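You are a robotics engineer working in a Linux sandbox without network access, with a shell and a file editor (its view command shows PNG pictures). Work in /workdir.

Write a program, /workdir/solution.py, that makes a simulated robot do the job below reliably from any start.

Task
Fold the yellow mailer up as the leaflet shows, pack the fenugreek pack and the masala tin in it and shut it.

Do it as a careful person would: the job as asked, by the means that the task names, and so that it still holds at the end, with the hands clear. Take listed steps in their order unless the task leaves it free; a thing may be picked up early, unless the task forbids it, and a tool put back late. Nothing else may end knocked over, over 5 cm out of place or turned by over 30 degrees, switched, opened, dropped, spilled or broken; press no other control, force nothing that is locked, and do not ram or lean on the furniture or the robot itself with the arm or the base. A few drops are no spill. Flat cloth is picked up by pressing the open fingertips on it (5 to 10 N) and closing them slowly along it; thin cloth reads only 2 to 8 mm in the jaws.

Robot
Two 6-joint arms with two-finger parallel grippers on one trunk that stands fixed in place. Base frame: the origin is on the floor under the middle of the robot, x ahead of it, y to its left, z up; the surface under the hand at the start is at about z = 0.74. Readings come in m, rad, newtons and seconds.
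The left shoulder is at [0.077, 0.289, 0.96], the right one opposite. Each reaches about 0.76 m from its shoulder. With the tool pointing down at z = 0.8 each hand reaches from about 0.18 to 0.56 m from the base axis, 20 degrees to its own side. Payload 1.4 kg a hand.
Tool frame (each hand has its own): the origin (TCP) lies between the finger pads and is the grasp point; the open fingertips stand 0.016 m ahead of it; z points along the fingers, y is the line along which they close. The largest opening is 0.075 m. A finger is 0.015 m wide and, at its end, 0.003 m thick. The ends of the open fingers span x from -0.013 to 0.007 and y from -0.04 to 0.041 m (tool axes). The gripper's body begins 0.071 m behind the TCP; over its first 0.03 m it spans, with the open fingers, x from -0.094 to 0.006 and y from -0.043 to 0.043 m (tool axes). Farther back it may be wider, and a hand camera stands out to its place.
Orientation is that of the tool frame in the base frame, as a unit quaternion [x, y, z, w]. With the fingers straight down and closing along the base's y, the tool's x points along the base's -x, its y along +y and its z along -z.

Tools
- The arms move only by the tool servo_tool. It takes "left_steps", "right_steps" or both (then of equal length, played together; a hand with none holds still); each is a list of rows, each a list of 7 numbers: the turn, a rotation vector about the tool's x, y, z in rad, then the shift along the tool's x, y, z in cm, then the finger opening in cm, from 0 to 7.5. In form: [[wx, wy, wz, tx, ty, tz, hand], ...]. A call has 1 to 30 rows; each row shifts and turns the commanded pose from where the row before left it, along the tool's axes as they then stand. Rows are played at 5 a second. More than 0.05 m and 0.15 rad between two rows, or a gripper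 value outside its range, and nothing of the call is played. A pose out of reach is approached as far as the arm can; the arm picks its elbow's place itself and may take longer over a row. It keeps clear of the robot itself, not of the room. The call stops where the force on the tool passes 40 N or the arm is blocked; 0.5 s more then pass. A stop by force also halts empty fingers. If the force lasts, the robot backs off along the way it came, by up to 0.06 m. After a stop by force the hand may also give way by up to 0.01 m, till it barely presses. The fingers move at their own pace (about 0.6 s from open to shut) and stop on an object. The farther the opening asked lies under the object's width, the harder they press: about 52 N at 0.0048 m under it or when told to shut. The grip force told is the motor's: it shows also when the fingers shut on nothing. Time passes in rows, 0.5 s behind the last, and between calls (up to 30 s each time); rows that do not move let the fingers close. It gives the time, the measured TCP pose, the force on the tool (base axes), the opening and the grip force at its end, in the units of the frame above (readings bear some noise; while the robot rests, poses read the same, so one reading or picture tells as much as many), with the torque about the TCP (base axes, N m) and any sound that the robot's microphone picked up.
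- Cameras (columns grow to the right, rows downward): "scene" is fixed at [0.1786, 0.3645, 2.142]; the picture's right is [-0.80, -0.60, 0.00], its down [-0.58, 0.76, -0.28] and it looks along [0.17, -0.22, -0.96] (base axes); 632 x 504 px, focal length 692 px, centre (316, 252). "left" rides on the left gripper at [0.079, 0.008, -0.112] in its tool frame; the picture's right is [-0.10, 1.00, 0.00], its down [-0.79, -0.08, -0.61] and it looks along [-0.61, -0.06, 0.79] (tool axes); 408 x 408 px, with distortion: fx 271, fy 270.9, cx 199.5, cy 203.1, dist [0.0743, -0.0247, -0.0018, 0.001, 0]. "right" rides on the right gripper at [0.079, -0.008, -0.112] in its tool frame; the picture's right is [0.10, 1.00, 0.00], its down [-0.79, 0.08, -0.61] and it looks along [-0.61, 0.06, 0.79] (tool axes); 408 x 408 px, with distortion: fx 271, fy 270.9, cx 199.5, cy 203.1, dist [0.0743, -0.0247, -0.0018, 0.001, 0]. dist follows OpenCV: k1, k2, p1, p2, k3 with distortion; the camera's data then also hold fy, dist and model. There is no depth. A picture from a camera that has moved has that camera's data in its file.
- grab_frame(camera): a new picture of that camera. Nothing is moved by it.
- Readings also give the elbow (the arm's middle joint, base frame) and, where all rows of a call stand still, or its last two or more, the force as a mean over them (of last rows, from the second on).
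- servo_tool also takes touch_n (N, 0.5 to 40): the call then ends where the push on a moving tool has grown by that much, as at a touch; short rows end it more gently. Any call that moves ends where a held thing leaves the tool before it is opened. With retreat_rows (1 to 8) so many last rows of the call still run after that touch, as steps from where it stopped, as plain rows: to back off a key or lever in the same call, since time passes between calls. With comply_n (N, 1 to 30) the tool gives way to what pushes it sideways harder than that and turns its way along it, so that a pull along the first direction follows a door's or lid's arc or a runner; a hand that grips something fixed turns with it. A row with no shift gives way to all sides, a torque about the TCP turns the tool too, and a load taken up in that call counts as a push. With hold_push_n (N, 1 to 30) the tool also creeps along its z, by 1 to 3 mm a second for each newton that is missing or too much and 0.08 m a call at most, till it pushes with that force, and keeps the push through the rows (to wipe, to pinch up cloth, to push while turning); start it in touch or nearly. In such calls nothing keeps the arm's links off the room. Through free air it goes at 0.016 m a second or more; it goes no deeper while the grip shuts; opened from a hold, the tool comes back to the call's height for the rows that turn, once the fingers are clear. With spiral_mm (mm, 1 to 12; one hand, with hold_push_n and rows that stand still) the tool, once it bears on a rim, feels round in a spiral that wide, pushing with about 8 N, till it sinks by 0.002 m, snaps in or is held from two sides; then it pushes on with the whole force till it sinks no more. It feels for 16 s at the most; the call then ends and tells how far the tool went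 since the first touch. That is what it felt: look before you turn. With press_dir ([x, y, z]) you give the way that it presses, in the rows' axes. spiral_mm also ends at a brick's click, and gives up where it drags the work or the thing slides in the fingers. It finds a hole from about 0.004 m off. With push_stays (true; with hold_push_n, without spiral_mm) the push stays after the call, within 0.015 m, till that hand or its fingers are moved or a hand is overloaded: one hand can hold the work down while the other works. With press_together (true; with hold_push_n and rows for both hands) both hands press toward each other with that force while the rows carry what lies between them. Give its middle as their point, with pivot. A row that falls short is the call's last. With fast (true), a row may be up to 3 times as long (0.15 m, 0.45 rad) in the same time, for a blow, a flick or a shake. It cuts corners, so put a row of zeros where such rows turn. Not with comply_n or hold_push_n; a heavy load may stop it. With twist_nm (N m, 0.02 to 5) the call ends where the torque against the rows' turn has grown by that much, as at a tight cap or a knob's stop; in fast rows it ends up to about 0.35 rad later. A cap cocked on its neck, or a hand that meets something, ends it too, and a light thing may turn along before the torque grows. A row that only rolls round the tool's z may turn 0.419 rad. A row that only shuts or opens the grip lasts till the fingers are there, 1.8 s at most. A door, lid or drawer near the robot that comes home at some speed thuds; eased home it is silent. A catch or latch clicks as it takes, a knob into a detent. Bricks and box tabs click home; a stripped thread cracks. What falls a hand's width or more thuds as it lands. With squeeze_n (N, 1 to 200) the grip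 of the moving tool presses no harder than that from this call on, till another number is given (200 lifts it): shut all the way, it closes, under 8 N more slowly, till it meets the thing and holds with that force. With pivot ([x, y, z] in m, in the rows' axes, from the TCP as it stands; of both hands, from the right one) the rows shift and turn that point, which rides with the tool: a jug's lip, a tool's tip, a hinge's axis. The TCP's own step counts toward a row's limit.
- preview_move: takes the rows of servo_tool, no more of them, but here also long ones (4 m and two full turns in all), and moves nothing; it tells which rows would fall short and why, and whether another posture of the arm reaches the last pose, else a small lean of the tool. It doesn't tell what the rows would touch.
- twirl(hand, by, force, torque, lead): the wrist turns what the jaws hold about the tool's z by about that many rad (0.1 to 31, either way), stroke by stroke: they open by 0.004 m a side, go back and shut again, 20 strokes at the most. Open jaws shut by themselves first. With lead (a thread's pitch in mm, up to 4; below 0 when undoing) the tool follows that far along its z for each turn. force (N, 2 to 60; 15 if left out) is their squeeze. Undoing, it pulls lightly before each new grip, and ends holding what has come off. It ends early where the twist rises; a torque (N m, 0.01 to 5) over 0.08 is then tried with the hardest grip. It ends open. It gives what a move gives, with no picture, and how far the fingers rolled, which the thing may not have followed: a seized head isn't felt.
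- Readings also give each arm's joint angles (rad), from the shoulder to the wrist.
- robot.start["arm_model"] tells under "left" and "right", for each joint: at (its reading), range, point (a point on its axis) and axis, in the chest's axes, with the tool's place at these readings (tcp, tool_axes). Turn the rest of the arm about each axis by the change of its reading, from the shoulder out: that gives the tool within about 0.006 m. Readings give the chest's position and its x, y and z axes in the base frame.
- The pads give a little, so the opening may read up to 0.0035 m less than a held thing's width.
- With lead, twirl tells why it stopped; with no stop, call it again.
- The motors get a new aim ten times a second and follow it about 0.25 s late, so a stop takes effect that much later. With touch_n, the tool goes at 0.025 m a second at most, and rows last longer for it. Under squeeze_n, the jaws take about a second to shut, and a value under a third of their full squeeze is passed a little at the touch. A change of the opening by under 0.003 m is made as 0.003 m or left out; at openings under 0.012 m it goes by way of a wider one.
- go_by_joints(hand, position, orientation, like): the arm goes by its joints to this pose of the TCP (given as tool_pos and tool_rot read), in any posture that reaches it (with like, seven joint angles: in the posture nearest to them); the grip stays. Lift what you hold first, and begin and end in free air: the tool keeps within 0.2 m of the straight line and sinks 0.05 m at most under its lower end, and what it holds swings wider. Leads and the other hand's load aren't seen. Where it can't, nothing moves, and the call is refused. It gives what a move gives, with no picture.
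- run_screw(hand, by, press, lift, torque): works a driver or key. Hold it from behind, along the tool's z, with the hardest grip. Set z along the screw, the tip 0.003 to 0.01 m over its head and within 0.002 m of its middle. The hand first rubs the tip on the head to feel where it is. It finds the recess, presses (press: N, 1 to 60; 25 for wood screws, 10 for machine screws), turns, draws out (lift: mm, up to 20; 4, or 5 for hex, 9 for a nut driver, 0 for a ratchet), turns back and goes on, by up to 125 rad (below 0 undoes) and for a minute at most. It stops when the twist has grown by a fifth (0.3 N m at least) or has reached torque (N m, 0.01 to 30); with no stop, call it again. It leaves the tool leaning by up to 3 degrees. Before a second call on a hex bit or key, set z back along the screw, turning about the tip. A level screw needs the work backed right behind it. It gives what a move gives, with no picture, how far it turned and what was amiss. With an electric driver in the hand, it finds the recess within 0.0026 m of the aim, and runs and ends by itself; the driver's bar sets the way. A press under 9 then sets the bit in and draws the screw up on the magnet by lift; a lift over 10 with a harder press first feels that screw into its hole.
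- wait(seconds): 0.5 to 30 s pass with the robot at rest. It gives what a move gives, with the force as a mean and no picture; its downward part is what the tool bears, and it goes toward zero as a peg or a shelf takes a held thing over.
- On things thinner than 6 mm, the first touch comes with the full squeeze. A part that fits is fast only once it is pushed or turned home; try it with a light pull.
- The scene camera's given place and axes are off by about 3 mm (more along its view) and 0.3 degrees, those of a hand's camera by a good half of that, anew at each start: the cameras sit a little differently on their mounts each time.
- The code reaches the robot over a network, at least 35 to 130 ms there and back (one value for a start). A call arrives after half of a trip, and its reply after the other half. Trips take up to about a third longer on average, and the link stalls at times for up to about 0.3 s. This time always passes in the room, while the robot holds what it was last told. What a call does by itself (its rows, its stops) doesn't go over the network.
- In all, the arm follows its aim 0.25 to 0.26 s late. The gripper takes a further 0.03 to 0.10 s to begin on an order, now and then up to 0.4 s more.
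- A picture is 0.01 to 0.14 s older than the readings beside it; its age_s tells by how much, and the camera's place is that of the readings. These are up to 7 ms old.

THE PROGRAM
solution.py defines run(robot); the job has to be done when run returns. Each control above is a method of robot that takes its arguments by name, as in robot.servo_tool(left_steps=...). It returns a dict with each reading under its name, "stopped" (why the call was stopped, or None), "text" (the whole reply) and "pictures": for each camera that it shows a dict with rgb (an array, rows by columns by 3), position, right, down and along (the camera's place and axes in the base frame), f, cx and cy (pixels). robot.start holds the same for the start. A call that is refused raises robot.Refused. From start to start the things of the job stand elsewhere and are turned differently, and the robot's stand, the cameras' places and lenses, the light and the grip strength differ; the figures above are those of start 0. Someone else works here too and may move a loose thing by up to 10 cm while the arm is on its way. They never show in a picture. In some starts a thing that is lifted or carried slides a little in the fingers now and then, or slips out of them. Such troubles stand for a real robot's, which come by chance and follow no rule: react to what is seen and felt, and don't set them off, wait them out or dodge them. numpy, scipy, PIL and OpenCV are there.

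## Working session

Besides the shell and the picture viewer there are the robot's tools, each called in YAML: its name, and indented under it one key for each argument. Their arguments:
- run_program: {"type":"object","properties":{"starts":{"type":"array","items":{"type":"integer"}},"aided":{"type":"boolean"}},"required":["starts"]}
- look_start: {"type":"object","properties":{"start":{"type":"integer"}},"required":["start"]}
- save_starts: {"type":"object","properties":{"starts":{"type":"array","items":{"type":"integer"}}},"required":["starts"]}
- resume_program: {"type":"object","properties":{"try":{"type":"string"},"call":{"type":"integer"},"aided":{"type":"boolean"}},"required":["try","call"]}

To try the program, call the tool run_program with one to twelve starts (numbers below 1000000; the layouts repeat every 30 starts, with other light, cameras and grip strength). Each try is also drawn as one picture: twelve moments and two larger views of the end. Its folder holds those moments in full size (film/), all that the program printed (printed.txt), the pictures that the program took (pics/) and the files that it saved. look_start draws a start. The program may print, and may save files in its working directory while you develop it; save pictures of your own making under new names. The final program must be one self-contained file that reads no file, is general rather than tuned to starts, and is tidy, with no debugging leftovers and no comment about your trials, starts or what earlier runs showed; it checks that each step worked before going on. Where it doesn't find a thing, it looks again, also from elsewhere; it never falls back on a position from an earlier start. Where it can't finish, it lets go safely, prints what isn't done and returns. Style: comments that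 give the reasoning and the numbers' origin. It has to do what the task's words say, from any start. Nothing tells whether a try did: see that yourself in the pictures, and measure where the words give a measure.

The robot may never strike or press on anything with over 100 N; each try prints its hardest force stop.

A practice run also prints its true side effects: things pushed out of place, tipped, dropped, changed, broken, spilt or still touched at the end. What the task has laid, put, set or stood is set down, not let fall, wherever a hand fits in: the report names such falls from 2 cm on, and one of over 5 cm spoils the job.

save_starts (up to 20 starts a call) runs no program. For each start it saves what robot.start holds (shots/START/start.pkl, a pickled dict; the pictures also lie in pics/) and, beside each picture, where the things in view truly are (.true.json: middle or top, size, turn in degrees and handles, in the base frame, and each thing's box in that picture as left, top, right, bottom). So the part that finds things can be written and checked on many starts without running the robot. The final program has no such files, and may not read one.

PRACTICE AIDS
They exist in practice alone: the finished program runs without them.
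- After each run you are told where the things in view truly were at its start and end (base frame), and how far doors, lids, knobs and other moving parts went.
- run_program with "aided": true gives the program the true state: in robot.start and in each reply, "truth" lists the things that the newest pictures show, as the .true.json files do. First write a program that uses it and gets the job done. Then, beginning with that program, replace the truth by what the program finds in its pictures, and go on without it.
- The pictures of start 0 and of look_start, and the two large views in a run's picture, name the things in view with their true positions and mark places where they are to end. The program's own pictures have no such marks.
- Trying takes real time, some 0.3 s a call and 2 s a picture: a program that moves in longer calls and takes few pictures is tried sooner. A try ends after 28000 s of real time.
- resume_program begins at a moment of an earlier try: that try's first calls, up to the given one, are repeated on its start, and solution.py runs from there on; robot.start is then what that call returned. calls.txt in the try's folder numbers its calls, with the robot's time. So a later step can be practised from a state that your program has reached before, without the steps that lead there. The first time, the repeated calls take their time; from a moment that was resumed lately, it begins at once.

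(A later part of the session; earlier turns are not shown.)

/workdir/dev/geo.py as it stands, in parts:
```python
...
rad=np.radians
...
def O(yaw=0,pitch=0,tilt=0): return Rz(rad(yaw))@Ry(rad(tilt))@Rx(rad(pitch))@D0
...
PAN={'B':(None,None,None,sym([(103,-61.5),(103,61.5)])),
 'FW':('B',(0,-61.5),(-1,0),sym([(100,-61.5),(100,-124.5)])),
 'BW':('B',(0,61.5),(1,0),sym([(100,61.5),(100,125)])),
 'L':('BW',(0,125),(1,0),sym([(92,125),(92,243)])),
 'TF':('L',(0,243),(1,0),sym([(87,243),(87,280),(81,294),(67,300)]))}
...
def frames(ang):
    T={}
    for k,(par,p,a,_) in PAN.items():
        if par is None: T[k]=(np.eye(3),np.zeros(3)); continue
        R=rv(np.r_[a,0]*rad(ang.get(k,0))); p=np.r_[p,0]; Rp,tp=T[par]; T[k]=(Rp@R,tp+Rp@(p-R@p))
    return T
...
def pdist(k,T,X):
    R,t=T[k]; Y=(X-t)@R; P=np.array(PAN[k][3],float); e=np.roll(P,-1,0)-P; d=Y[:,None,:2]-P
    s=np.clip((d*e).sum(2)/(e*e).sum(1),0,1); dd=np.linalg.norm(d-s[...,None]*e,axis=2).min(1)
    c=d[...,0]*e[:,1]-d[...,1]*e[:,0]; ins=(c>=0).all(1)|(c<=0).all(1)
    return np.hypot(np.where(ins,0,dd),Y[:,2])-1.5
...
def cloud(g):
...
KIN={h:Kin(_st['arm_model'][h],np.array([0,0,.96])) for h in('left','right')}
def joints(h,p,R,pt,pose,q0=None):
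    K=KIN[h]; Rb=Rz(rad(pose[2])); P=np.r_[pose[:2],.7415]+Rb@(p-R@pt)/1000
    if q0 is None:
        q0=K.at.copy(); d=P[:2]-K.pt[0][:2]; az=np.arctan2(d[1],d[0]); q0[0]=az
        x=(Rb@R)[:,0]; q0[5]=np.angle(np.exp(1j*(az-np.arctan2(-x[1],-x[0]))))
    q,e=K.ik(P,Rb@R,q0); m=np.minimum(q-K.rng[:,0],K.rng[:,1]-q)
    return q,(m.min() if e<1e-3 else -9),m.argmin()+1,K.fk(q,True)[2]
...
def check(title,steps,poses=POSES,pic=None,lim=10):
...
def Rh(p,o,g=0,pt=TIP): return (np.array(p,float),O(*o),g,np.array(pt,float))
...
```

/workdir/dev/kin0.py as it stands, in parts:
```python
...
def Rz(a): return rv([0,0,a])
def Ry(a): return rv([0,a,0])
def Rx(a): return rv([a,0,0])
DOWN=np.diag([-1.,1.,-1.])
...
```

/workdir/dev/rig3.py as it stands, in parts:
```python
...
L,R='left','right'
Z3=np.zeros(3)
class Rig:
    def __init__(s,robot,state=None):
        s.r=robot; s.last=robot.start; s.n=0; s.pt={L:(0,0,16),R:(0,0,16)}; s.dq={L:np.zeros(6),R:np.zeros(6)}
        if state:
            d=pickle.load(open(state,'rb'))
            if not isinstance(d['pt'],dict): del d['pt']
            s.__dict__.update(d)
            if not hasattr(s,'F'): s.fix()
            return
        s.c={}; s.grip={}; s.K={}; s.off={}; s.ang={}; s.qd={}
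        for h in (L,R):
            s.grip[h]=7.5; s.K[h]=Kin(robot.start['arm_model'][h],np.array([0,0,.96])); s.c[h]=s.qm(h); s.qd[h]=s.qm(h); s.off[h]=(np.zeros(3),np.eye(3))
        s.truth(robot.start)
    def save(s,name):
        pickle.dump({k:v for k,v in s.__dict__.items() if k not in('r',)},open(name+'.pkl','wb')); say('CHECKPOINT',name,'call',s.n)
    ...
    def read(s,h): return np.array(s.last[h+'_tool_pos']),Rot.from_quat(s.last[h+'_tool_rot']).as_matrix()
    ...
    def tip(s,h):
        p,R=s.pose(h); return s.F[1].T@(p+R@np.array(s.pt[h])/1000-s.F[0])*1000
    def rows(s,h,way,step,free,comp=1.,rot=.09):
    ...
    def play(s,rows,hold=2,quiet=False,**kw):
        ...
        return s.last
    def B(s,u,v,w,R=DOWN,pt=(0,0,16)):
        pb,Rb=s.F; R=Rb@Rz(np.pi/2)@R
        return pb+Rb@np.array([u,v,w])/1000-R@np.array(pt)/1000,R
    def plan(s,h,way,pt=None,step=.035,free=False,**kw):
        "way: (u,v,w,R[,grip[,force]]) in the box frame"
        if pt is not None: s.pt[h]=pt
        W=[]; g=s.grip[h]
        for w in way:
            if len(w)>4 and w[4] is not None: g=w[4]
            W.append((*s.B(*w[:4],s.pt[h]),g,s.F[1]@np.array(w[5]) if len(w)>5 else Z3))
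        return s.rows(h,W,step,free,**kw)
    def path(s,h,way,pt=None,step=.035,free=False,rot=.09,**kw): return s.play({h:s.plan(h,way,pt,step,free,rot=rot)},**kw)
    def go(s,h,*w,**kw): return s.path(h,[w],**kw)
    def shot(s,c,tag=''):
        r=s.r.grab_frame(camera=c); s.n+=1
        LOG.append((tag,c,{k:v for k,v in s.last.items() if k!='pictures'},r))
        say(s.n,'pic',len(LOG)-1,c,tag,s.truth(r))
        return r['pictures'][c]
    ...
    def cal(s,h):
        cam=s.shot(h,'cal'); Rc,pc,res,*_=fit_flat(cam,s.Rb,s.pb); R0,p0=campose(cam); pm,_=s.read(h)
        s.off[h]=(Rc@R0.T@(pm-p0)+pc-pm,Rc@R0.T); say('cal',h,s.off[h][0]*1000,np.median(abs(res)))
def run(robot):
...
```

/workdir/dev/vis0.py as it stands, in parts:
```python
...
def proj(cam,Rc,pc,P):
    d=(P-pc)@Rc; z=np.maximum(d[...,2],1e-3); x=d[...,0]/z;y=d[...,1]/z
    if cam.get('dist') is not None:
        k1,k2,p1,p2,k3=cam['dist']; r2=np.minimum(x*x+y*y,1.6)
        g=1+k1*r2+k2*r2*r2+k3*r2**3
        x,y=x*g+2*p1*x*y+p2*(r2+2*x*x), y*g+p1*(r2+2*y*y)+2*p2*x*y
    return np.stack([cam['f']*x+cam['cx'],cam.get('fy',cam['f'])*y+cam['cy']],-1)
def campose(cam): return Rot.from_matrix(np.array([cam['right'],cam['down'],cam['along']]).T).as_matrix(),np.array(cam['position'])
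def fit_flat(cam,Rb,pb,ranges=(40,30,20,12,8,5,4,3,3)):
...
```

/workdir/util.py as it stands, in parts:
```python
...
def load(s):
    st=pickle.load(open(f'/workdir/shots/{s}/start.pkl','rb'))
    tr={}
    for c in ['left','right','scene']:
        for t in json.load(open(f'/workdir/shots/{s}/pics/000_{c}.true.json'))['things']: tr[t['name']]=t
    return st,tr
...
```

```bash
cd /workdir; cat dev/geo.py; cat dev/t.py; cat dev/e2.py; cat mk.sh o.sh
```

```text
# offline geometry: card, hand and arm models in the box frame (mm)
import numpy as np, cv2, pickle
from kin0 import *
from scipy.spatial import ConvexHull, cKDTree
np.set_printoptions(precision=1,suppress=True,linewidth=170)
rad=np.radians
D0=np.array([[0,-1,0],[-1,0,0],[0,0,-1.]]).T
MI=np.diag([-1.,1,1]); MT=np.diag([1.,-1,1])
def O(yaw=0,pitch=0,tilt=0): return Rz(rad(yaw))@Ry(rad(tilt))@Rx(rad(pitch))@D0
def sym(h): return h+[(-u,v) for u,v in h[::-1]]
EAR=[(100,66),(153,66),(157,70),(157,106),(133,119),(100,122)]
PAN={'B':(None,None,None,sym([(103,-61.5),(103,61.5)])),
 'FW':('B',(0,-61.5),(-1,0),sym([(100,-61.5),(100,-124.5)])),
 'BW':('B',(0,61.5),(1,0),sym([(100,61.5),(100,125)])),
 'L':('BW',(0,125),(1,0),sym([(92,125),(92,243)])),
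 'TF':('L',(0,243),(1,0),sym([(87,243),(87,280),(81,294),(67,300)]))}
for n,s in(('R',1),('L',-1)):
    m=lambda P:[(s*u,v) for u,v in P]
    PAN[n+'FE']=('FW',(s*100,0),(0,-s),m([(u,-v) for u,v in EAR])); PAN[n+'BE']=('BW',(s*100,0),(0,-s),m(EAR))
    PAN[n+'OW']=('B',(s*103.2,0),(0,-s),m([(103.2,-61.5),(166.3,-61.5),(166.3,61.5),(103.2,61.5)]))
    PAN[n+'WT']=(n+'OW',(s*166.3,0),(0,-s),m([(166.3,-58.5),(173,-58.5),(173,58.5),(166.3,58.5)]))
    PAN[n+'IW']=(n+'WT',(s*173,0),(0,-s),m([(173,-58.5),(235,-56),(235,56),(173,58.5)]))
    PAN[n+'LW']=('L',(s*92,0),(0,-s),m([(92,125),(110,135),(130,156),(146,180),(146,217),(92,236)]))
def frames(ang):
    T={}
    for k,(par,p,a,_) in PAN.items():
        if par is None: T[k]=(np.eye(3),np.zeros(3)); continue
        R=rv(np.r_[a,0]*rad(ang.get(k,0))); p=np.r_[p,0]; Rp,tp=T[par]; T[k]=(Rp@R,tp+Rp@(p-R@p))
    return T
def at(ang,k,u,v,w=0): R,t=frames(ang)[k]; return R@[u,v,w]+t
def pdist(k,T,X):
    R,t=T[k]; Y=(X-t)@R; P=np.array(PAN[k][3],float); e=np.roll(P,-1,0)-P; d=Y[:,None,:2]-P
    s=np.clip((d*e).sum(2)/(e*e).sum(1),0,1); dd=np.linalg.norm(d-s[...,None]*e,axis=2).min(1)
    c=d[...,0]*e[:,1]-d[...,1]*e[:,0]; ins=(c>=0).all(1)|(c<=0).all(1)
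    return np.hypot(np.where(ins,0,dd),Y[:,2])-1.5
SEC=[(16,-2,6,3),(4,-13,6,3.5),(-19,-30,7,7.5),(-43,-46,8,17),(-60,-80,8,24)]
def box(x0,x1,y0,y1,z0,z1): return np.array([(x,y,z) for x in(x0,x1) for y in(y0,y1) for z in(z0,z1)],float)
def cyl(c,r,z0,z1): return np.array([(c+r*np.cos(a),r*np.sin(a),z) for a in np.arange(8)*np.pi/4 for z in(z0,z1)])
def pieces(g):
    o={}
    for s in(1,-1):
        for i,(a,b) in enumerate(zip(SEC,SEC[1:])):
            o[f'f{"+" if s>0 else "-"}{i}']=np.array([(x,s*(g*5+y),z) for z,x0,x1,t in(a,b) for x in(x0,x1) for y in(0,t)],float)
    o['rail']=box(-94,8,-45,45,-101,-60); o['motor']=cyl(-44,32,-100,-195); o['cam']=box(68,100,-22,22,-136,-104); o['stalk']=box(-14,70,-8,8,-130,-115)
    return o
_c={}
def cloud(g):
    if g not in _c:
        X=[];N=[]
        for k,V in pieces(g).items():
            d=2.5 if k[0]=='f' else 6
            for tri in V[ConvexHull(V).simplices]:
                n=int(np.linalg.norm(tri-np.roll(tri,1,0),axis=1).max()/d)+1
                W=np.array([(i,j,n-i-j) for i in range(n+1) for j in range(n+1-i)])/n; P=W@tri
                X.append(P); N+=[k]*len(P)
        X=np.vstack(X); N=np.array(N); _,i=np.unique(np.round(X/np.where(np.char.startswith(N,'f'),2,5)[:,None]),axis=0,return_index=True); _c[g]=X[i],N[i]
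    return _c[g]
def mirror(p,R,pt): return MI@p,MI@R@MT,MT@pt
def hand(p,R,g,pt):
    X,N=cloud(g); return (X-pt)@R.T+p,N
def clear(H,ang,lim=10):
    X,N=H; T=frames(ang); o=[]
    for k in PAN:
        d=pdist(k,T,X); i=d.argmin()
        if d[i]<lim: o.append(f'{k}:{N[i]}={d[i]:.0f}')
    nf=~np.char.startswith(N,'f'); i=X[nf,2].argmin()
    if X[nf,2][i]<30: o.append(f'table:{N[nf][i]}={X[nf,2][i]:.0f}')
    return ' '.join(o)
_st=pickle.load(open('/workdir/shots/19/start.pkl','rb'))
KIN={h:Kin(_st['arm_model'][h],np.array([0,0,.96])) for h in('left','right')}
def joints(h,p,R,pt,pose,q0=None):
    K=KIN[h]; Rb=Rz(rad(pose[2])); P=np.r_[pose[:2],.7415]+Rb@(p-R@pt)/1000
    if q0 is None:
        q0=K.at.copy(); d=P[:2]-K.pt[0][:2]; az=np.arctan2(d[1],d[0]); q0[0]=az
        x=(Rb@R)[:,0]; q0[5]=np.angle(np.exp(1j*(az-np.arctan2(-x[1],-x[0]))))
    q,e=K.ik(P,Rb@R,q0); m=np.minimum(q-K.rng[:,0],K.rng[:,1]-q)
    return q,(m.min() if e<1e-3 else -9),m.argmin()+1,K.fk(q,True)[2]
def skel(P):
    t=np.linspace(0,1,12)[:,None]; return np.vstack([P[i]+(P[i+1]-P[i])*t for i in(2,3,4)])
def armgap(PL,PR): return cKDTree(skel(PL)).query(skel(PR))[0].min()*1000
def draw(ang,hands,views=((0,0),(90,0),(0,90)),sc=.8,size=(420,330),c=(0,30,90)):
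    T=frames(ang); F=[]
    for k in PAN:
        R,t=T[k]; F.append((np.c_[PAN[k][3],np.zeros(len(PAN[k][3]))]@R.T+t,(40,190,230)))
    for p,R,g,pt in hands:
        for V in pieces(g).values():
            V=(V-pt)@R.T+p
            for s in ConvexHull(V).simplices: F.append((V[s],(120,110,110)))
    ims=[]
    for az,el in views:
        Rv=Rx(rad(el))@Rz(rad(-az)); W,H=size; im=np.full((H,W,3),255,np.uint8); zb=np.full((H,W),1e9); yy,xx=np.mgrid[:H,:W]
        for V,col in F:
            V=(V-c)@Rv.T; q=np.c_[W/2+V[:,0]*sc,H/2-V[:,2]*sc]; n=np.cross(V[1]-V[0],V[2]-V[0]); n/=np.linalg.norm(n)+1e-9
            m=np.zeros((H,W),np.uint8); cv2.fillPoly(m,[q.round().astype(np.int32)],1)
            z=np.clip(V[0,1]-(n[0]*((xx-W/2)/sc-V[0,0])+n[2]*((H/2-yy)/sc-V[0,2]))/(n[1] if abs(n[1])>1e-3 else 1e-3),V[:,1].min(),V[:,1].max())
            k=(m>0)&(z<zb); zb[k]=z[k]; im[k]=np.array(col)*(.55+.45*abs(n@[.3,.8,.52]))
            if col[0]==40: cv2.polylines(im,[q.round().astype(np.int32)],True,(0,70,140),1)
        ims.append(im)
    return np.hstack(ims)
POSES=[(.36,.05,-90),(.36,.17,-90),(.40,.17,-90),(.35,.26,-90),(.40,.33,-90)]
def check(title,steps,poses=POSES,pic=None,lim=10):
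    "steps: (ang,{hand:(p,R,g,pt)})"
    print('==',title); ims=[]; Q={}
    for i,(ang,hs) in enumerate(steps):
        o=[]; H={h:hand(*v) for h,v in hs.items()}
        for h,v in hs.items():
            if i and h in steps[i-1][1] and v is steps[i-1][1][h] and ang is steps[i-1][0]: continue
            o.append(h[0]+'['+clear(H[h],ang,lim)+']')
        gap=[]; bad=[]
        for j,ps in enumerate(poses):
            J={h:joints(h,v[0],v[1],v[3],ps) for h,v in hs.items()}
            for h,x in J.items():
                if x[1]<.1: bad.append(f'{j}{h[0]}'+(f'J{x[2]}={x[1]:.2f}' if x[1]>-9 else 'far'))
                v=hs[h]; X=(H[h][0]@Rz(rad(ps[2])).T)/1000+[ps[0],ps[1],.7415]; xm=min(X[:,0].min(),x[3][3:,0].min()-.04)
                if xm<.145: bad.append(f'{j}{h[0]}x={xm:.3f}')
            if len(J)==2: gap.append(armgap(J['left'][3],J['right'][3]))
        if gap: o.append('gap %.0f/%.0f'%(min(gap),cKDTree(H['left'][0]).query(H['right'][0][::3])[0].min()))
        print(i,*o,*bad)
        if pic and i in pic: ims.append(draw(ang,hs.values()))
    if ims: cv2.imwrite('/workdir/v/a.png',np.vstack(ims))
TIP=np.array([2,0,16.])
def Rh(p,o,g=0,pt=TIP): return (np.array(p,float),O(*o),g,np.array(pt,float))
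def Lh(p,o,g=0,pt=TIP):
    p,R,pt=mirror(np.array(p,float),O(*o),np.array(pt,float)); return (p,R,g,pt)
OUTER=(2,-37.5,16)
from geo import *
P1=[(.30,.25,-90),(.35,.1,-90),(.35,.2,-90),(.37,.32,-90),(.44,.24,-90)]
def arc(c,r,a): return (c+r*np.cos(rad(a)),r*np.sin(rad(a)))
H=Rh((20,-15,1.5),(75,32,-5))
S=[]
for a in(0,20,45):
    v,w=arc(61.5,128,a); S.append(({'BW':a,'LLW':8 if a else 0},{'right':H,'left':Lh((146,v,w-1.5+(8 if a else 0)),(0,15+a/4,7),7.5,OUTER)}))
for a,b in((3,18),(30,40),(60,70),(95,100)):
    v,w=arc(61.5,135,a); S.append(({'BW':b},{'right':H,'left':Lh((124,v,w),(0,15,45))}))
H=Rh((160,0,1.5),(75,35,-5))
for a,b in((35,50),(85,90),(115,120),(137,140)):
    v,w=arc(61.5,135,a); S.append(({'BW':b},{'right':H,'left':Lh((124,v,w),(0,15,45))}))
check('back',S,P1,pic=(2,6,10))
def row(p0,R0,p,R,g): return [float(x) for x in list(logR(R0.T@R))+list(R0.T@(p-p0)*100)+[g]]
def main(robot):
    g=Rig(robot); rng=np.random.default_rng(0)
    g.play({L:g.rows(L,[([.33,.3,.9],DOWN,0,Z3)],.04,True),R:g.rows(R,[([.33,-.3,.9],DOWN,0,Z3)],.04,True)})
    c={h:g.K[h].fk(g.c[h]) for h in(L,R)}; D=[]
    def ok(h,p,R):
        q,e=g.K[h].ik(p,R,g.c[h]); return e<1e-4 and (q>g.K[h].rng[:,0]+.05).all() and (q<g.K[h].rng[:,1]-.05).all()
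    while len(D)<500:
        Rr={}
        for h,s in((L,-1),(R,1)):
            Rr[h]=Rx(s*rng.uniform(-.3,.8))@Ry(-rng.uniform(-.3,.7))@Rz(s*rng.uniform(-.6,1.9))@DOWN
        P=np.array([rng.uniform(.28,.5),rng.uniform(-.1,.2),rng.uniform(.75,.82)]); Q=P+[rng.uniform(-.12,.12),0,rng.uniform(-.03,.1)]
        mv,fx,s=(R,L,1) if rng.random()<.5 else (L,R,-1)
        ps=[Q+[0,-s*(.27-.011*i),0] for i in range(30)]
        if not(ok(fx,P,Rr[fx]) and all(ok(mv,ps[i],Rr[mv]) for i in(0,10,20,29))): continue
        gr=[0.,7.5][int(rng.random()<.3)]
        a=[row(*c[fx],P,Rr[fx],gr)]+[[0]*6+[gr]]*29; b=[row(*c[mv],ps[0],Rr[mv],gr)]+[row(ps[0],Rr[mv],ps[1],Rr[mv],gr)]*29
        try: o=robot.preview_move(**{fx+'_steps':a,mv+'_steps':b})['text']
        except robot.Refused as e: o='REF'+str(e)
        D.append((fx,mv,P,Rr,ps,gr,o))
    pickle.dump(D,open('D.pkl','wb'))
    for d in D[:12]: say(d[1],d[-1][:60],d[-1][-150:])
cd /workdir/dev; cat rig3.py e2.py > ../solution.py
cat $(ls -d /workdir/runs/*|tail -1)/out.txt
```

View /workdir/start0/pics/000_scene.png

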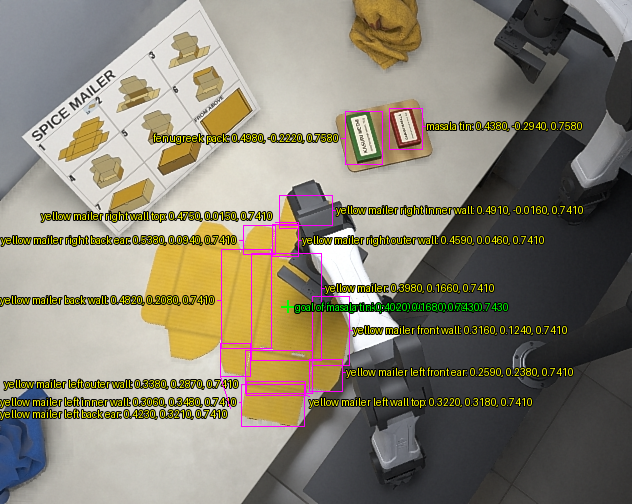

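```bash
cd /workdir/dev; cat >> geo.py <<'EOF'
P1=[(.31,.22,-85),(.35,.08,-90),(.36,.2,-85),(.42,.2,-85),(.42,.05,-90)]
def arc(c,r,a): return (c+r*np.cos(rad(a)),r*np.sin(rad(a)))
def margin(v,angs,skip=(),tipz=-5):
    "smallest clearance of a hand to the card in these states; the fingertips may touch the panels in skip"
    p,R,g,pt=v; X0,N=cloud(g); X0=X0[::3]; N=N[::3]; X=(X0-pt)@R.T+p; far=X0[:,2]<tipz; m=X[~np.char.startswith(N,'f'),2].min()-5
    for ang in angs:
        T=frames(ang)
        for k in PAN:
            m=min(m,pdist(k,T,X[X0[:,2]<-30] if k in skip else X).min())
    return m
def ikm(h,v,poses=P1):
    o=[]
    for ps in poses:
        q,m,_,P=joints(h,v[0],v[1],v[3],ps); o.append(min(m if m>-9 else -1,(P[3:,0].min()-.17)*5))
    return min(o)
EOF
cat > t.py <<'EOF'
from geo import *
from scipy.optimize import minimize
A=[{'BW':a,'L':6,'LLW':8} for a in(110,140)]
def f(x):
    H=Rh((x[0],x[1],1.5),x[2:]); m=margin(H,A,('B','FW','ROW','RFE')); k=ikm('right',H)
    return -(min(m,(k-.1)*100+15,(x[1]+40)*3+15,(60-x[0])+15))
rng=np.random.default_rng(0); c=[]
for i in range(400):
    x=np.array([rng.uniform(0,70),-38,rng.uniform(-20,150),rng.uniform(-20,40),rng.uniform(-55,55)]); c.append((f(x),*x))
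c.sort()
for x in c[:4]:
    r=minimize(f,x[1:],method='Nelder-Mead',options=dict(maxfev=150,initial_simplex=np.array(x[1:])+np.vstack([np.zeros(5),8*np.eye(5)]))); print(r.fun,r.x,O(*r.x[2:])[:,2]*100)
EOF
time python3 t.py
```

```text
-0.7849454795462498 [ 68.2 -39.2 114.2  35.8 -39.3] [-74.4  23.  -62.7]
0.87711359168888 [ 54.2 -39.7 136.9  -0.6 -33.9] [-40.  39. -83.]
0.5603981411739508 [ 64.7 -34.2  87.    7.  -37.1] [ -9.   60.4 -79.2]
0.8720005994230372 [ 13.3 -32.3 109.3  33.7 -41. ] [-70.5  33.1 -62.8]
real	0m46.616s
user	0m45.544s
sys	0m0.890s
```

```bash
cd /workdir/dev; cat > t.py <<'EOF'
from geo import *
A=[{'BW':a,'L':6,'LLW':8} for a in(110,140)]
for x in([68,-39,114,36,-39],[13,-32,109,34,-41],[40,-38,110,25,-50],[40,-38,100,20,-50]):
    H=Rh((x[0],x[1],1.5),x[2:]); check(str(x),[(a,{'right':H}) for a in A],P1,lim=15)
print(KIN['right'].rng)
EOF
time python3 t.py
```

```text
== [68, -39, 114, 36, -39]
0 r[B:f+0=-1 FW:f+0=13 ROW:f+1=15 table:rail=18]
1 r[B:f+0=-1 FW:f+0=13 L:rail=1 TF:rail=-1 ROW:f+1=15 RLW:rail=-1 table:rail=18]
== [13, -32, 109, 34, -41]
0 r[B:f+0=-1 table:rail=17] 0rx=0.140
1 r[B:f+0=-1 L:rail=-1 TF:motor=-1 RLW:rail=0 table:rail=17] 0rx=0.140
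== [40, -38, 110, 25, -50]
0 r[B:f+0=-1 FW:rail=9 RFE:rail=8 table:rail=10] 0rx=0.107 1rx=0.124
1 r[B:f+0=-1 FW:rail=9 L:rail=-1 TF:rail=-1 RFE:rail=8 RLW:rail=-1 table:rail=10] 0rx=0.107 1rx=0.124
== [40, -38, 100, 20, -50]
0 r[B:f+0=-1 FW:rail=10 table:rail=12] 0rx=0.092 1rx=0.115 2rx=0.135
1 r[B:f+0=-1 FW:rail=10 L:rail=-1 TF:rail=-1 RLW:rail=-0 table:rail=12] 0rx=0.092 1rx=0.115 2rx=0.135
[[-2.6  3. ]
 [-1.5  2.1]
 [ 0.   3.1]
 [-1.5  1.5]
 [ 0.   3.1]
 [-2.1  2.1]]
real	0m1.075s
user	0m1.010s
sys	0m0.143s
```

```bash
cd /workdir/dev; python3 - <<'EOF'
s=open('rig3.py').read()
s=s.replace("""    def B(s,u,v,w,R=DOWN,pt=(0,0,16)):
        pb,Rb=s.F; R=Rb@Rz(np.pi/2)@R
        return pb+Rb@np.array([u,v,w])/1000-R@np.array(pt)/1000,R
    def plan(s,h,way,pt=None,step=.035,free=False,**kw):
        "way: (u,v,w,R[,grip[,force]]) in the box frame"
        if pt is not None: s.pt[h]=pt
        W=[]; g=s.grip[h]
        for w in way:
            if len(w)>4 and w[4] is not None: g=w[4]
            W.append((*s.B(*w[:4],s.pt[h]),g,s.F[1]@np.array(w[5]) if len(w)>5 else Z3))
        return s.rows(h,W,step,free,**kw)
""","""    def plan(s,h,way,pt=None,step=.035,free=False,**kw):
        "way: (u,v,w,(yaw,pitch,tilt)[,grip[,force]]) in the box frame, mirrored for the left hand"
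        M,T=(MI,MT) if h==L else (np.eye(3),np.eye(3))
        if pt is not None: s.pt[h]=T@np.array(pt,float)
        W=[]; g=s.grip[h]; pb,Rb=s.F
        for w in way:
            if len(w)>4 and w[4] is not None: g=w[4]
            R=Rb@M@O(*w[3])@T
            W.append((pb+Rb@M@np.array(w[:3])/1000-R@np.array(s.pt[h])/1000,R,g,Rb@M@np.array(w[5]) if len(w)>5 else Z3))
        return s.rows(h,W,step,free,**kw)
    def both(s,a,b,pt=None,step=.035,free=False,**kw): return s.play({L:s.plan(L,a,pt,step,free),R:s.plan(R,b,pt,step,free)},**kw)
    def ns(s): return s.last
""")
s=s.replace("Z3=np.zeros(3)\n","""Z3=np.zeros(3); rad=np.radians
D0=np.array([[0,-1,0],[-1,0,0],[0,0,-1.]]).T; MI=np.diag([-1.,1,1]); MT=np.diag([1.,-1,1])
def O(yaw=0,pitch=0,tilt=0): return Rz(rad(yaw))@Ry(rad(tilt))@Rx(rad(pitch))@D0
TIP=(2,0,16); OUTER=(2,-37.5,16)
def arc(c,r,a): return (c+r*np.cos(rad(a)),r*np.sin(rad(a)))
""")
s=s.replace("return s.F[1].T@(p+R@np.array(s.pt[h])/1000-s.F[0])*1000","return s.F[1].T@(p+R@np.array(s.pt[h])/1000-s.F[0])*[-1000 if h==L else 1000,1000,1000]")
open('rig4.py','w').write(s)
EOF
cat > ../mk.sh <<'EOF'
cd /workdir/dev; cat rig4.py e2.py > ../solution.py
EOF
cat > e2.py <<'EOF'
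def main(robot):
    g=Rig(robot)
    g.both([(150,0,200,(0,0,0))],[(300,0,200,(0,0,0))],TIP,free=True)
    g.go(L,30,-30,150,(0,0,0)); g.cal(L)
    g.both([(230,60,170,(0,10,0))],[(30,-30,150,(0,0,0))]); g.cal(R)
    H=(75,32,-5)
    g.both([(152,190,40,(0,15,7))],[(20,-15,30,H,0)])
    g.go(R,20,-15,1.5,H); g.go(R,20,-15,1.5,H,0,(0,0,-16))
    g.save('a')
    o=(0,15,7)
    g.path(L,[(153,190,10,o),(153,190,-1.5,o),(153,190,-1.5,o,None,(0,0,-3))],OUTER,step=.01)
    g.go(L,146,190,-1.5,o,None,(-6,0,-2),step=.004)
    W=[]
    for a in(3,8,15,25,35):
        v,w=arc(61.5,128,a); W.append((146,v,w,(0,15+a/4,7),None,(-6,0,0)))
    g.path(L,W,step=.012); g.shot('scene')
    g.go(L,175,v,w,(0,20,7)); g.shot('scene')
    g.save('b')
    o=(0,15,45)
    g.path(L,[(200,v,w+20,(0,15,20),0)]); g.path(L,[(165,196,12,o),(124,196,5,o)],TIP)
    g.path(L,[(124,*arc(61.5,135,a),o) for a in range(10,61,10)]); g.shot('scene')
    g.path(L,[(124,*arc(61.5,135,a),o) for a in range(70,111,10)]); g.shot('scene')
    g.save('c')
EOF
sh ../mk.sh; cat vis0.py
```

```text
import numpy as np, cv2
from kin0 import *
from scipy.optimize import least_squares
half=[(0,-114.5),(7,-117.5),(10,-124.5),(100,-124.5),(100,-122),(133,-119),(157,-106),(157,-70),(153,-66),(103,-66),(103,-61.5),(166.5,-61.5),(166.5,-58.5),(235,-56),(235,56),(166.5,58.5),(166.5,61.5),(103,61.5),(103,66),(153,66),(157,70),(157,106),(133,119),(100,122),(100,125),(92,125),(110,135),(130,156),(146,180),(146,217),(92,236),(92,243),(87,243),(87,280),(81,294),(67,300),(0,300)]
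OUT=np.array(half+[(-u,v) for u,v in half[-2:0:-1]])/1000
SL=[np.array([(su*94,sv*18),(su*100,sv*18),(su*100,sv*45),(su*94,sv*45)][::(-1 if su*sv>0 else 1)])/1000 for su in (1,-1) for sv in (1,-1)]
def samples(polys,d=0.004):
    P=[];N=[];I=[]
    for k,poly in enumerate(polys):
        for i in range(len(poly)):
            a,b=poly[i],poly[(i+1)%len(poly)]; L=np.linalg.norm(b-a)
            if L<0.006: continue
            n=max(1,int(L/d)); t=(b-a)/L
            for f in (np.arange(n)+.5)/n: P.append(a+(b-a)*f); N.append([t[1],-t[0]]); I.append((k,i))
    return np.array(P),np.array(N),np.array(I)
def proj(cam,Rc,pc,P):
    d=(P-pc)@Rc; z=np.maximum(d[...,2],1e-3); x=d[...,0]/z;y=d[...,1]/z
    if cam.get('dist') is not None:
        k1,k2,p1,p2,k3=cam['dist']; r2=np.minimum(x*x+y*y,1.6)
        g=1+k1*r2+k2*r2*r2+k3*r2**3
        x,y=x*g+2*p1*x*y+p2*(r2+2*x*x), y*g+p1*(r2+2*y*y)+2*p2*x*y
    return np.stack([cam['f']*x+cam['cx'],cam.get('fy',cam['f'])*y+cam['cy']],-1)
def campose(cam): return Rot.from_matrix(np.array([cam['right'],cam['down'],cam['along']]).T).as_matrix(),np.array(cam['position'])
def fit_flat(cam,Rb,pb,ranges=(40,30,20,12,8,5,4,3,3)):
    Rc,pc=campose(cam); rgb=cv2.GaussianBlur(cam['rgb'].astype(np.float32),(0,0),0.7)
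    Y=(np.minimum(rgb[...,0],rgb[...,1]*1.15)-rgb[...,2]); V=rgb.max(2)
    dark=cv2.dilate(cv2.morphologyEx((V<75).astype(np.uint8),cv2.MORPH_OPEN,np.ones((7,7),np.uint8)),np.ones((7,7),np.uint8)).astype(np.float32)
    P,N,I=samples([OUT]+SL); P3=np.c_[P,np.full(len(P),.0015)]@Rb.T+pb; N3=np.c_[N,np.zeros(len(P))]@Rb.T
    H,W=Y.shape
    for r in ranges:
        q=proj(cam,Rc,pc,P3); t=proj(cam,Rc,pc,P3+np.cross([0,0,1],N3)*1e-3)-q; t/=np.linalg.norm(t,axis=1)[:,None]+1e-9
        n=np.c_[t[:,1],-t[:,0]]; o=proj(cam,Rc,pc,P3+N3*1e-3)-q; sc=(n*o).sum(1); n*=np.sign(sc)[:,None]
        s=np.arange(-r-1,r+1.1,.5); S=(q[:,None]+n[:,None]*s[None,:,None]).astype(np.float32)
        pr=cv2.remap(Y,S[...,0],S[...,1],cv2.INTER_LINEAR,borderMode=cv2.BORDER_REPLICATE); dk=cv2.remap(dark,S[...,0],S[...,1],cv2.INTER_NEAREST,borderValue=1)
        g=(pr[:,:-4]-pr[:,4:])*(dk[:,2:-2]<.5); sm=s[2:-2]
        k=np.argmax(g*np.exp(-.5*(sm/r/1.2)**2),1); k=np.clip(k,1,len(sm)-2); ii=np.arange(len(k))
        a,b,c=g[ii,k-1],g[ii,k],g[ii,k+1]; off=sm[k]+.5*np.clip(.5*(a-c)/(a-2*b+c-1e-6),-1,1)
        ok=(b>18)&(q[:,0]>2)&(q[:,0]<W-3)&(q[:,1]>2)&(q[:,1]<H-3)&(dk[:,len(s)//2]<.5)
        tg=q+n*off[:,None]
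        f=lambda x:((proj(cam,rv(x[:3])@Rc,pc+x[3:],P3[ok])-tg[ok])*n[ok]).sum(1)
        x=least_squares(lambda x:np.r_[f(x),x[:3]*r*4,x[3:]*r*30],np.zeros(6),loss='cauchy',f_scale=max(.7,r/5)).x
        Rc=rv(x[:3])@Rc; pc=pc+x[3:]
    res=f(x)
    return Rc,pc,res,I[ok],-res/np.abs(sc[ok]),tg[ok]
```

run_program:
  starts: [19]
  aided: true

```text
start 19: the program ran to its end; ended at 31 s after 20 calls; force stops 0; side effects: spice mailer is still touched; picture: runs/023_start19/film.png
truly, at the start (base frame, m): yellow mailer middle [0.354, 0.083, 0.741], turned -92.0 degrees; fenugreek pack middle [0.507, -0.314, 0.758], turned -88.0 degrees; yellow mailer inside top [0.358, 0.083, 0.743], turned -92.0 degrees; masala tin middle [0.413, -0.318, 0.758], turned -88.0 degrees; yellow mailer front wall middle [0.261, 0.086, 0.741], turned to 0.0 degrees (shut 90.0, open 0.0); yellow mailer right front ear middle [0.258, -0.042, 0.741], turned to -0.0 degrees (shut 90.0, open 0.0); yellow mailer right outer wall middle [0.35, -0.052, 0.741], turned to 0.0 degrees (shut 90.0, open 0.0); yellow mailer left front ear middle [0.266, 0.213, 0.741], turned to -0.0 degrees (shut 90.0, open 0.0); yellow mailer right inner wall middle [0.348, -0.121, 0.741], turned to 0.0 degrees (shut 90.0, open 0.0); yellow mailer right wall top middle [0.349, -0.087, 0.741], turned to 0.0 degrees (shut 90.0, open 0.0); yellow mailer left outer wall middle [0.358, 0.218, 0.741], turned to 0.0 degrees (shut 90.0, open 0.0); yellow mailer back wall middle [0.447, 0.08, 0.741], turned to -0.0 degrees (shut 90.0, open 0.0); bamboo board middle [0.46, -0.316, 0.744], turned -88.0 degrees; yellow mailer right back ear middle [0.442, -0.047, 0.741], turned to 0.0 degrees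 (shut 90.0, open 0.0); yellow mailer left wall top middle [0.359, 0.253, 0.741], turned to 0.0 degrees (shut 90.0, open 0.0); yellow mailer left back ear middle [0.45, 0.208, 0.741], turned to 0.0 degrees (shut 90.0, open 0.0)
truly, at the end (base frame, m): yellow mailer middle [0.357, 0.081, 0.741], turned -94.0 degrees; fenugreek pack middle [0.507, -0.314, 0.758], turned -88.0 degrees; yellow mailer inside top [0.361, 0.081, 0.743], turned -94.0 degrees; masala tin middle [0.413, -0.318, 0.758], turned -88.0 degrees; yellow mailer front wall middle [0.265, 0.088, 0.742], turned to 0.0 degrees (shut 90.0, open 0.0); yellow mailer right outer wall middle [0.347, -0.054, 0.742], turned to 0.0 degrees (shut 90.0, open 0.0); yellow mailer back wall middle [0.45, 0.074, 0.742], turned to 0.0 degrees (shut 90.0, open 0.0); yellow mailer right front ear middle [0.256, -0.039, 0.742], turned to 0.0 degrees (shut 90.0, open 0.0); yellow mailer right wall top middle [0.344, -0.088, 0.742], turned to -0.0 degrees (shut 90.0, open 0.0); yellow mailer left outer wall middle [0.368, 0.215, 0.741], turned to 0.0 degrees (shut 90.0, open 0.0); yellow mailer left wall top middle [0.371, 0.25, 0.742], turned to -0.0 degrees (shut 90.0, open 0.0); yellow mailer right back ear middle [0.439, -0.053, 0.742], turned to 0.0 degrees (shut 90.0, open 0.0); yellow mailer left inner wall middle [0.373, 0.284, 0.742], turned to -0.0 degrees (shut 90.0, open 0.0); yellow mailer left back ear middle [0.459, 0.201, 0.742], turned to 0.0 degrees (shut 90.0, open 0.0); yellow mailer left front ear middle [0.276, 0.215, 0.742], turned to 0.0 degrees (shut 90.0, open 0.0); yellow mailer right inner wall middle [0.341, -0.123, 0.742], turned to -0.0 degrees (shut 90.0, open 0.0)
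truly, parts that move: yellow mailer front wall turns from 90 (shut) to 0 (open) degrees: 0 at the start, 0 to 0 on the way, 0 at the end; yellow mailer right front ear turns from 90 (shut) to 0 (open) degrees: -0 at the start, -0 to -0 on the way, 0 at the end; yellow mailer right outer wall turns from 90 (shut) to 0 (open) degrees: 0 at the start, 0 to 0 on the way, 0 at the end; yellow mailer left front ear turns from 90 (shut) to 0 (open) degrees: -0 at the start, -0 to -0 on the way, 0 at the end; yellow mailer right inner wall turns from 90 (shut) to 0 (open) degrees: 0 at the start, 0 to 0 on the way, -0 at the end; yellow mailer right wall top turns from 90 (shut) to 0 (open) degrees: 0 at the start, 0 to 0 on the way, -0 at the end; yellow mailer left outer wall turns from 90 (shut) to 0 (open) degrees: 0 at the start, 0 to 0 on the way, 0 at the end; yellow mailer back wall turns from 90 (shut) to 0 (open) degrees: -0 at the start, -0 to -0 on the way, 0 at the end
```

```bash
sh /workdir/o.sh
```

```text
1 l 151 2 200.6 r 0 0 0 F -0 -4 -2 w75 | r 299 2 197.8 r -0 -0 -0 F 0 0 1 w75 |  
2 l 30 -32 149.5 r -0 1 -0 F -1 -1 1 w75 |  
3 pic 0 left cal 
cal left [-0.934 -0.842 -5.454] 0.2822624484947748
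4 l 232 59 169.1 r -0 -0 0 F 0 -4 -0 w75 | r 29 -34 150.2 r -0 -0 0 F 3 -3 -0 w75 |  
5 pic 1 right cal 
cal right [-2.531  3.251  1.015] 0.291384928551911
6 l 150 192 38.8 r -0 -0 -0 F 0 -6 -0 w75 | r 21 -17 28.1 r -0 -0 -0 F -1 -0 1 w0 |  
7 r 20 -16 3.9 r -0 -0 -0 F 0 0 2 w0 |  
8 r 25 -19 -0.6 r -1 -1 -0 F 1 -1 21 w0 |  
CHECKPOINT a call 8
9 l 152 180 -8.3 r -2 0 0 F -0 -1 5 w75 |  
10 l 131 187 -5.5 r -0 -2 -0 F -4 -1 -1 w75 | B 2 3 -0 -2 LLW=0.4
11 l 107 166 70.4 r -0 -6 -3 F 2 5 -2 w75 | B 2 3 -0 -2 
12 pic 2 scene  
13 l 179 170 74.9 r 0 0 0 F -1 -4 -1 w75 | B 2 3 -0 -2 
14 pic 3 scene  
CHECKPOINT b call 14
15 l 202 166 94.6 r 0 -0 0 F 1 -7 0 w0 | B 2 3 -0 -2 
16 l 122 195 -0.4 r -1 1 -0 F -1 5 -1 w0 | B 2 3 -0 -2 
17 l 124 129 113.7 r -0 0 -0 F -0 4 -0 w0 | B 2 3 -0 -2 
18 pic 4 scene  
19 l 125 15 125.4 r -0 0 -0 F -1 4 -2 w0 | B 2 3 -0 -2 
20 pic 5 scene  
CHECKPOINT c call 20
```

```bash
cd /workdir; python3 - <<'EOF'
import pickle,cv2,numpy as np
st,LOG,MOV=pickle.load(open('runs/023_start19/log.pkl','rb'))
ims=[]
for i in(0,1):
    c=LOG[i][3]['pictures'][LOG[i][1]]; ims.append(cv2.resize(c['rgb'][150:408,60:360,::-1],None,fx=2.2,fy=2.2,interpolation=cv2.INTER_CUBIC))
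    print({k:v for k,v in c.items() if k!='rgb'})
cv2.imwrite('v/a.png',np.hstack(ims))
EOF
```

```text
{'position': array([0.2478, 0.1224, 1.0217]), 'right': array([0.1386, 0.9903, 0.0112]), 'down': array([ 0.7878, -0.1171,  0.6047]), 'along': array([ 0.6001, -0.0749, -0.7964]), 'f': 271.0, 'cx': 199.5, 'cy': 203.1, 'fy': 270.9, 'dist': array([ 0.0743, -0.0247, -0.0018,  0.001 ,  0.    ]), 'model': 'radial', 'age_s': 0.036}
{'position': array([0.2411, 0.0511, 1.02  ]), 'right': array([-0.0658,  0.9979, -0.0034]), 'down': array([0.79  , 0.0541, 0.6107]), 'along': array([ 0.6096,  0.0375, -0.7919]), 'f': 271.0, 'cx': 199.5, 'cy': 203.1, 'fy': 270.9, 'dist': array([ 0.0743, -0.0247, -0.0018,  0.001 ,  0.    ]), 'model': 'radial', 'age_s': 0.02}
```

View /workdir/v/a.png

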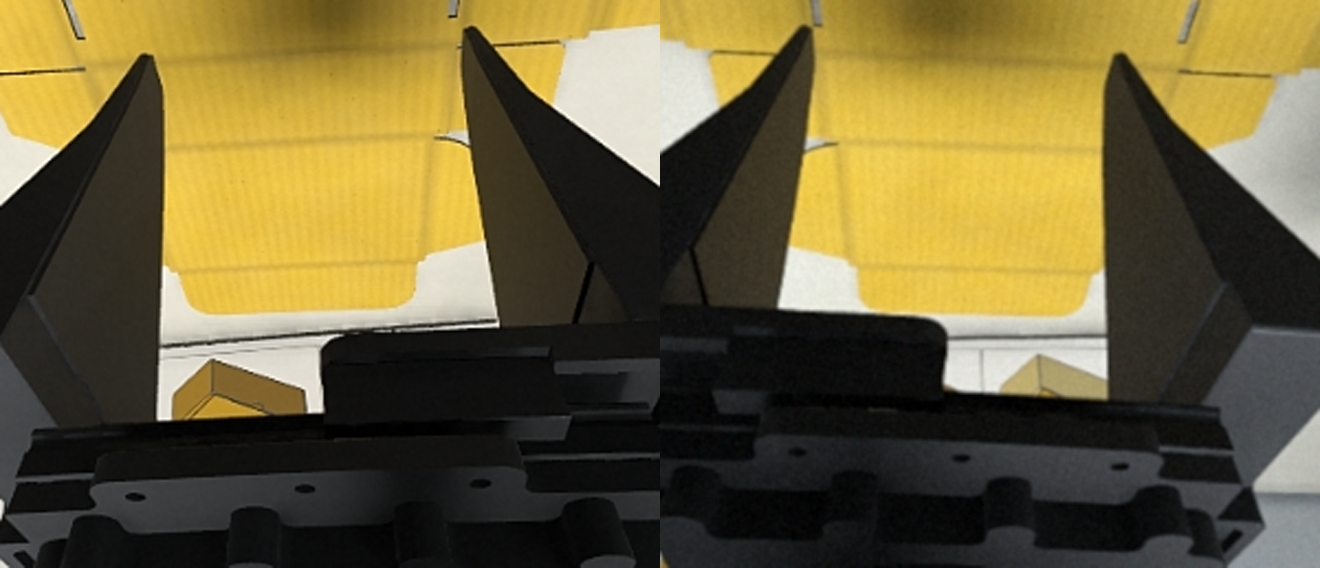

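```bash
cd /workdir/dev; cat > t.py <<'EOF'
import sys; sys.path.insert(0,'..')
import pickle
from vis0 import *
np.set_printoptions(precision=1,suppress=True,linewidth=170)
def apex(cam,q):
    V=cam['rgb'].astype(np.float32)[...,:2].mean(2); x,y=np.round(q).astype(int); k=4
    w=cv2.resize(V[y-16:y+24,x-16:x+16],None,fx=k,fy=k,interpolation=cv2.INTER_CUBIC)
    lo,hi=np.percentile(w,3),np.median(w[:20]); 
    if hi-lo<50: return None
    m=(w<(lo+hi)/2).astype(np.uint8); m=cv2.morphologyEx(m,cv2.MORPH_OPEN,np.ones((7,7),np.uint8)); n,lab=cv2.connectedComponents(m)
    b=np.bincount(lab[-1],minlength=2)[1:].argmax()+1; r,c=np.nonzero(lab==b)
    if len(r)==0 or r.min()<2: return None
    s=r<r.min()+4*k
    return np.array([x-16+(c[s].mean()+.5)/k-.5,y-16+(r.min())/k-.5])
def mount(r,h,cam):
    p=np.array(r[h+'_tool_pos']); R=Rot.from_quat(r[h+'_tool_rot']).as_matrix(); Rc,pc=campose(cam); Rm=R.T@Rc; pm=R.T@(pc-p); w=r[h+'_gripper_width']/2+.0015
    P=np.array([(.005,s*w,.016) for s in(-1,1)]); A=[apex(cam,q) for q in proj(cam,Rm,pm,P)]
    if any(a is None for a in A): return pm,None,None
    x=least_squares(lambda x:(proj(cam,Rm,pm+x,P)-A).ravel(),np.zeros(3)); return pm,x.x*1000,np.abs(x.fun).max()
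if __name__=='__main__':
  for h in('left','right'):
    E=[]
    for s in range(30):
        st=pickle.load(open(f'../shots/{s}/start.pkl','rb')); pm,e,res=mount(st,h,st['pictures'][h])
        if e is not None: E.append(e)
        if s<6 or s==19: print(h,s,pm*1000,e,res)
    E=np.array(E); print(len(E),np.median(E,0),E.mean(0),E.std(0))
  st,LOG,MOV=pickle.load(open('../runs/023_start19/log.pkl','rb'))
  for i in(0,1): h=LOG[i][1]; print(mount(LOG[i][2],h,LOG[i][3]['pictures'][h])[1:])
EOF
python3 t.py
```

```text
left 0 [  77.9    8.7 -113.7] [-0.5  0.2  3.2] 0.07196913629147161
left 1 [  79.5    6.6 -114.2] [-4.2  1.4  4. ] 0.1550270888233456
left 2 [  77.9    6.5 -114. ] [-1.7  2.6  4. ] 0.21460526107631495
left 3 [  78.2    7.3 -113.3] [-3.5 -0.1  4.6] 0.1527275916626536
left 4 [  78.7    6.5 -113.5] [-1.3  0.7  1.5] 0.09777838597489108
left 5 [  80.8    7.3 -113.9] [-5.4  3.9  5.4] 0.046805263868179736
left 19 [  78.5    6.5 -113.9] [-1.1  1.2  5.7] 0.095903306233879
30 [-1.9  0.1  3.8] [-1.9  0.4  3.8] [1.6 1.4 1.4]
right 0 [  79.5   -8.8 -111.9] [-3.5  1.8  5. ] 0.5023744998020447
right 1 [  79.5   -6.4 -112.2] [-2.3 -1.1  0.1] 0.05295429935313223
right 2 [  80.4   -7.8 -112. ] [-1.1  0.8 -0.3] 0.031710467055006575
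right 3 [  80.2   -8.2 -112.3] [-2.4  1.1  3.4] 0.05928690755303023
right 4 [  80.    -7.2 -112.1] [-11.1  -1.    9.4] 5.199593339939156
right 5 [  78.    -6.1 -112.4] [-4.4 -3.   2.4] 0.0654167005546924
right 19 [  80.3   -7.1 -111.8] [-0.6  0.  -2.3] 2.1233778546600206
29 [-2.2  0.8  1.3] [-1.8  0.2  1. ] [2.6 1.8 3.3]
(array([-1.1,  1.2,  5.7]), np.float64(0.20428034059128208))
(array([-0.5,  0.2,  0. ]), np.float64(0.23846901415072352))
```

```bash
cd /workdir/dev; python3 - <<'EOF'
t=open('t.py').read(); a=t[t.index('def apex'):t.index("if __name__")].replace("(.005,s*w,.016)","(.0065,s*w,.0153)")
open('vis0.py','a').write(a)
s=open('rig4.py').read()
s=s.replace("""cam=s.shot(h,'cal'); Rc,pc,res,*_=fit_flat(cam,s.Rb,s.pb); R0,p0=campose(cam); pm,_=s.read(h)
""","""cam=s.shot(h,'cal'); Rc,pc,res,*_=fit_flat(cam,s.Rb,s.pb); R0,p0=campose(cam); pm,Rm=s.read(h)
        e=mount(s.last,h,cam)[1]; p0=p0+Rm@e/1000; s.mnt[h]=e
""").replace("s.c={}; s.grip={};","s.mnt={}; s.c={}; s.grip={};")
open('rig4.py','w').write(s)
EOF
cat > e2.py <<'EOF'
def main(robot):
    g=Rig(robot)
    g.both([(150,0,200,(0,0,0))],[(300,0,200,(0,0,0))],TIP,free=True)
    g.go(L,30,-30,150,(0,0,0)); g.cal(L)
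    g.both([(230,60,170,(0,10,0))],[(30,-30,150,(0,0,0))]); g.cal(R)
    H=(75,32,-5)
    g.both([(152,190,40,(0,15,7))],[(20,-15,30,H,0)])
    g.go(R,20,-15,1.5,H); g.go(R,20,-15,1.5,H,0,(0,0,-16))
    g.save('a')
    o=(0,5,7)
    g.path(L,[(153,195,10,o),(153,195,-1.5,o),(153,195,-1.5,o,None,(0,0,-3))],OUTER,step=.01)
    g.go(L,146,195,-1.5,o,None,(-6,0,-2),step=.004)
    W=[]
    for a in(3,8,15,25,35):
        v,w=arc(61.5,133,a); W.append((146,v,w,(0,5+a/3,7),None,(-6,0,0)))
    g.path(L,W,step=.012); g.shot('scene')
    g.go(L,175,v,w,(0,20,7)); g.shot('scene')
    g.save('b')
    o=(0,15,45)
    g.path(L,[(200,v,w+20,(0,15,20),0)]); g.path(L,[(165,196,12,o),(124,196,5,o)],TIP)
    g.path(L,[(124,*arc(61.5,135,a),o) for a in range(10,61,10)]); g.shot('scene')
    g.path(L,[(124,*arc(61.5,135,a),o) for a in range(70,111,10)]); g.shot('scene')
    g.save('c')
EOF
sh ../mk.sh
```

```text
(no output)
```

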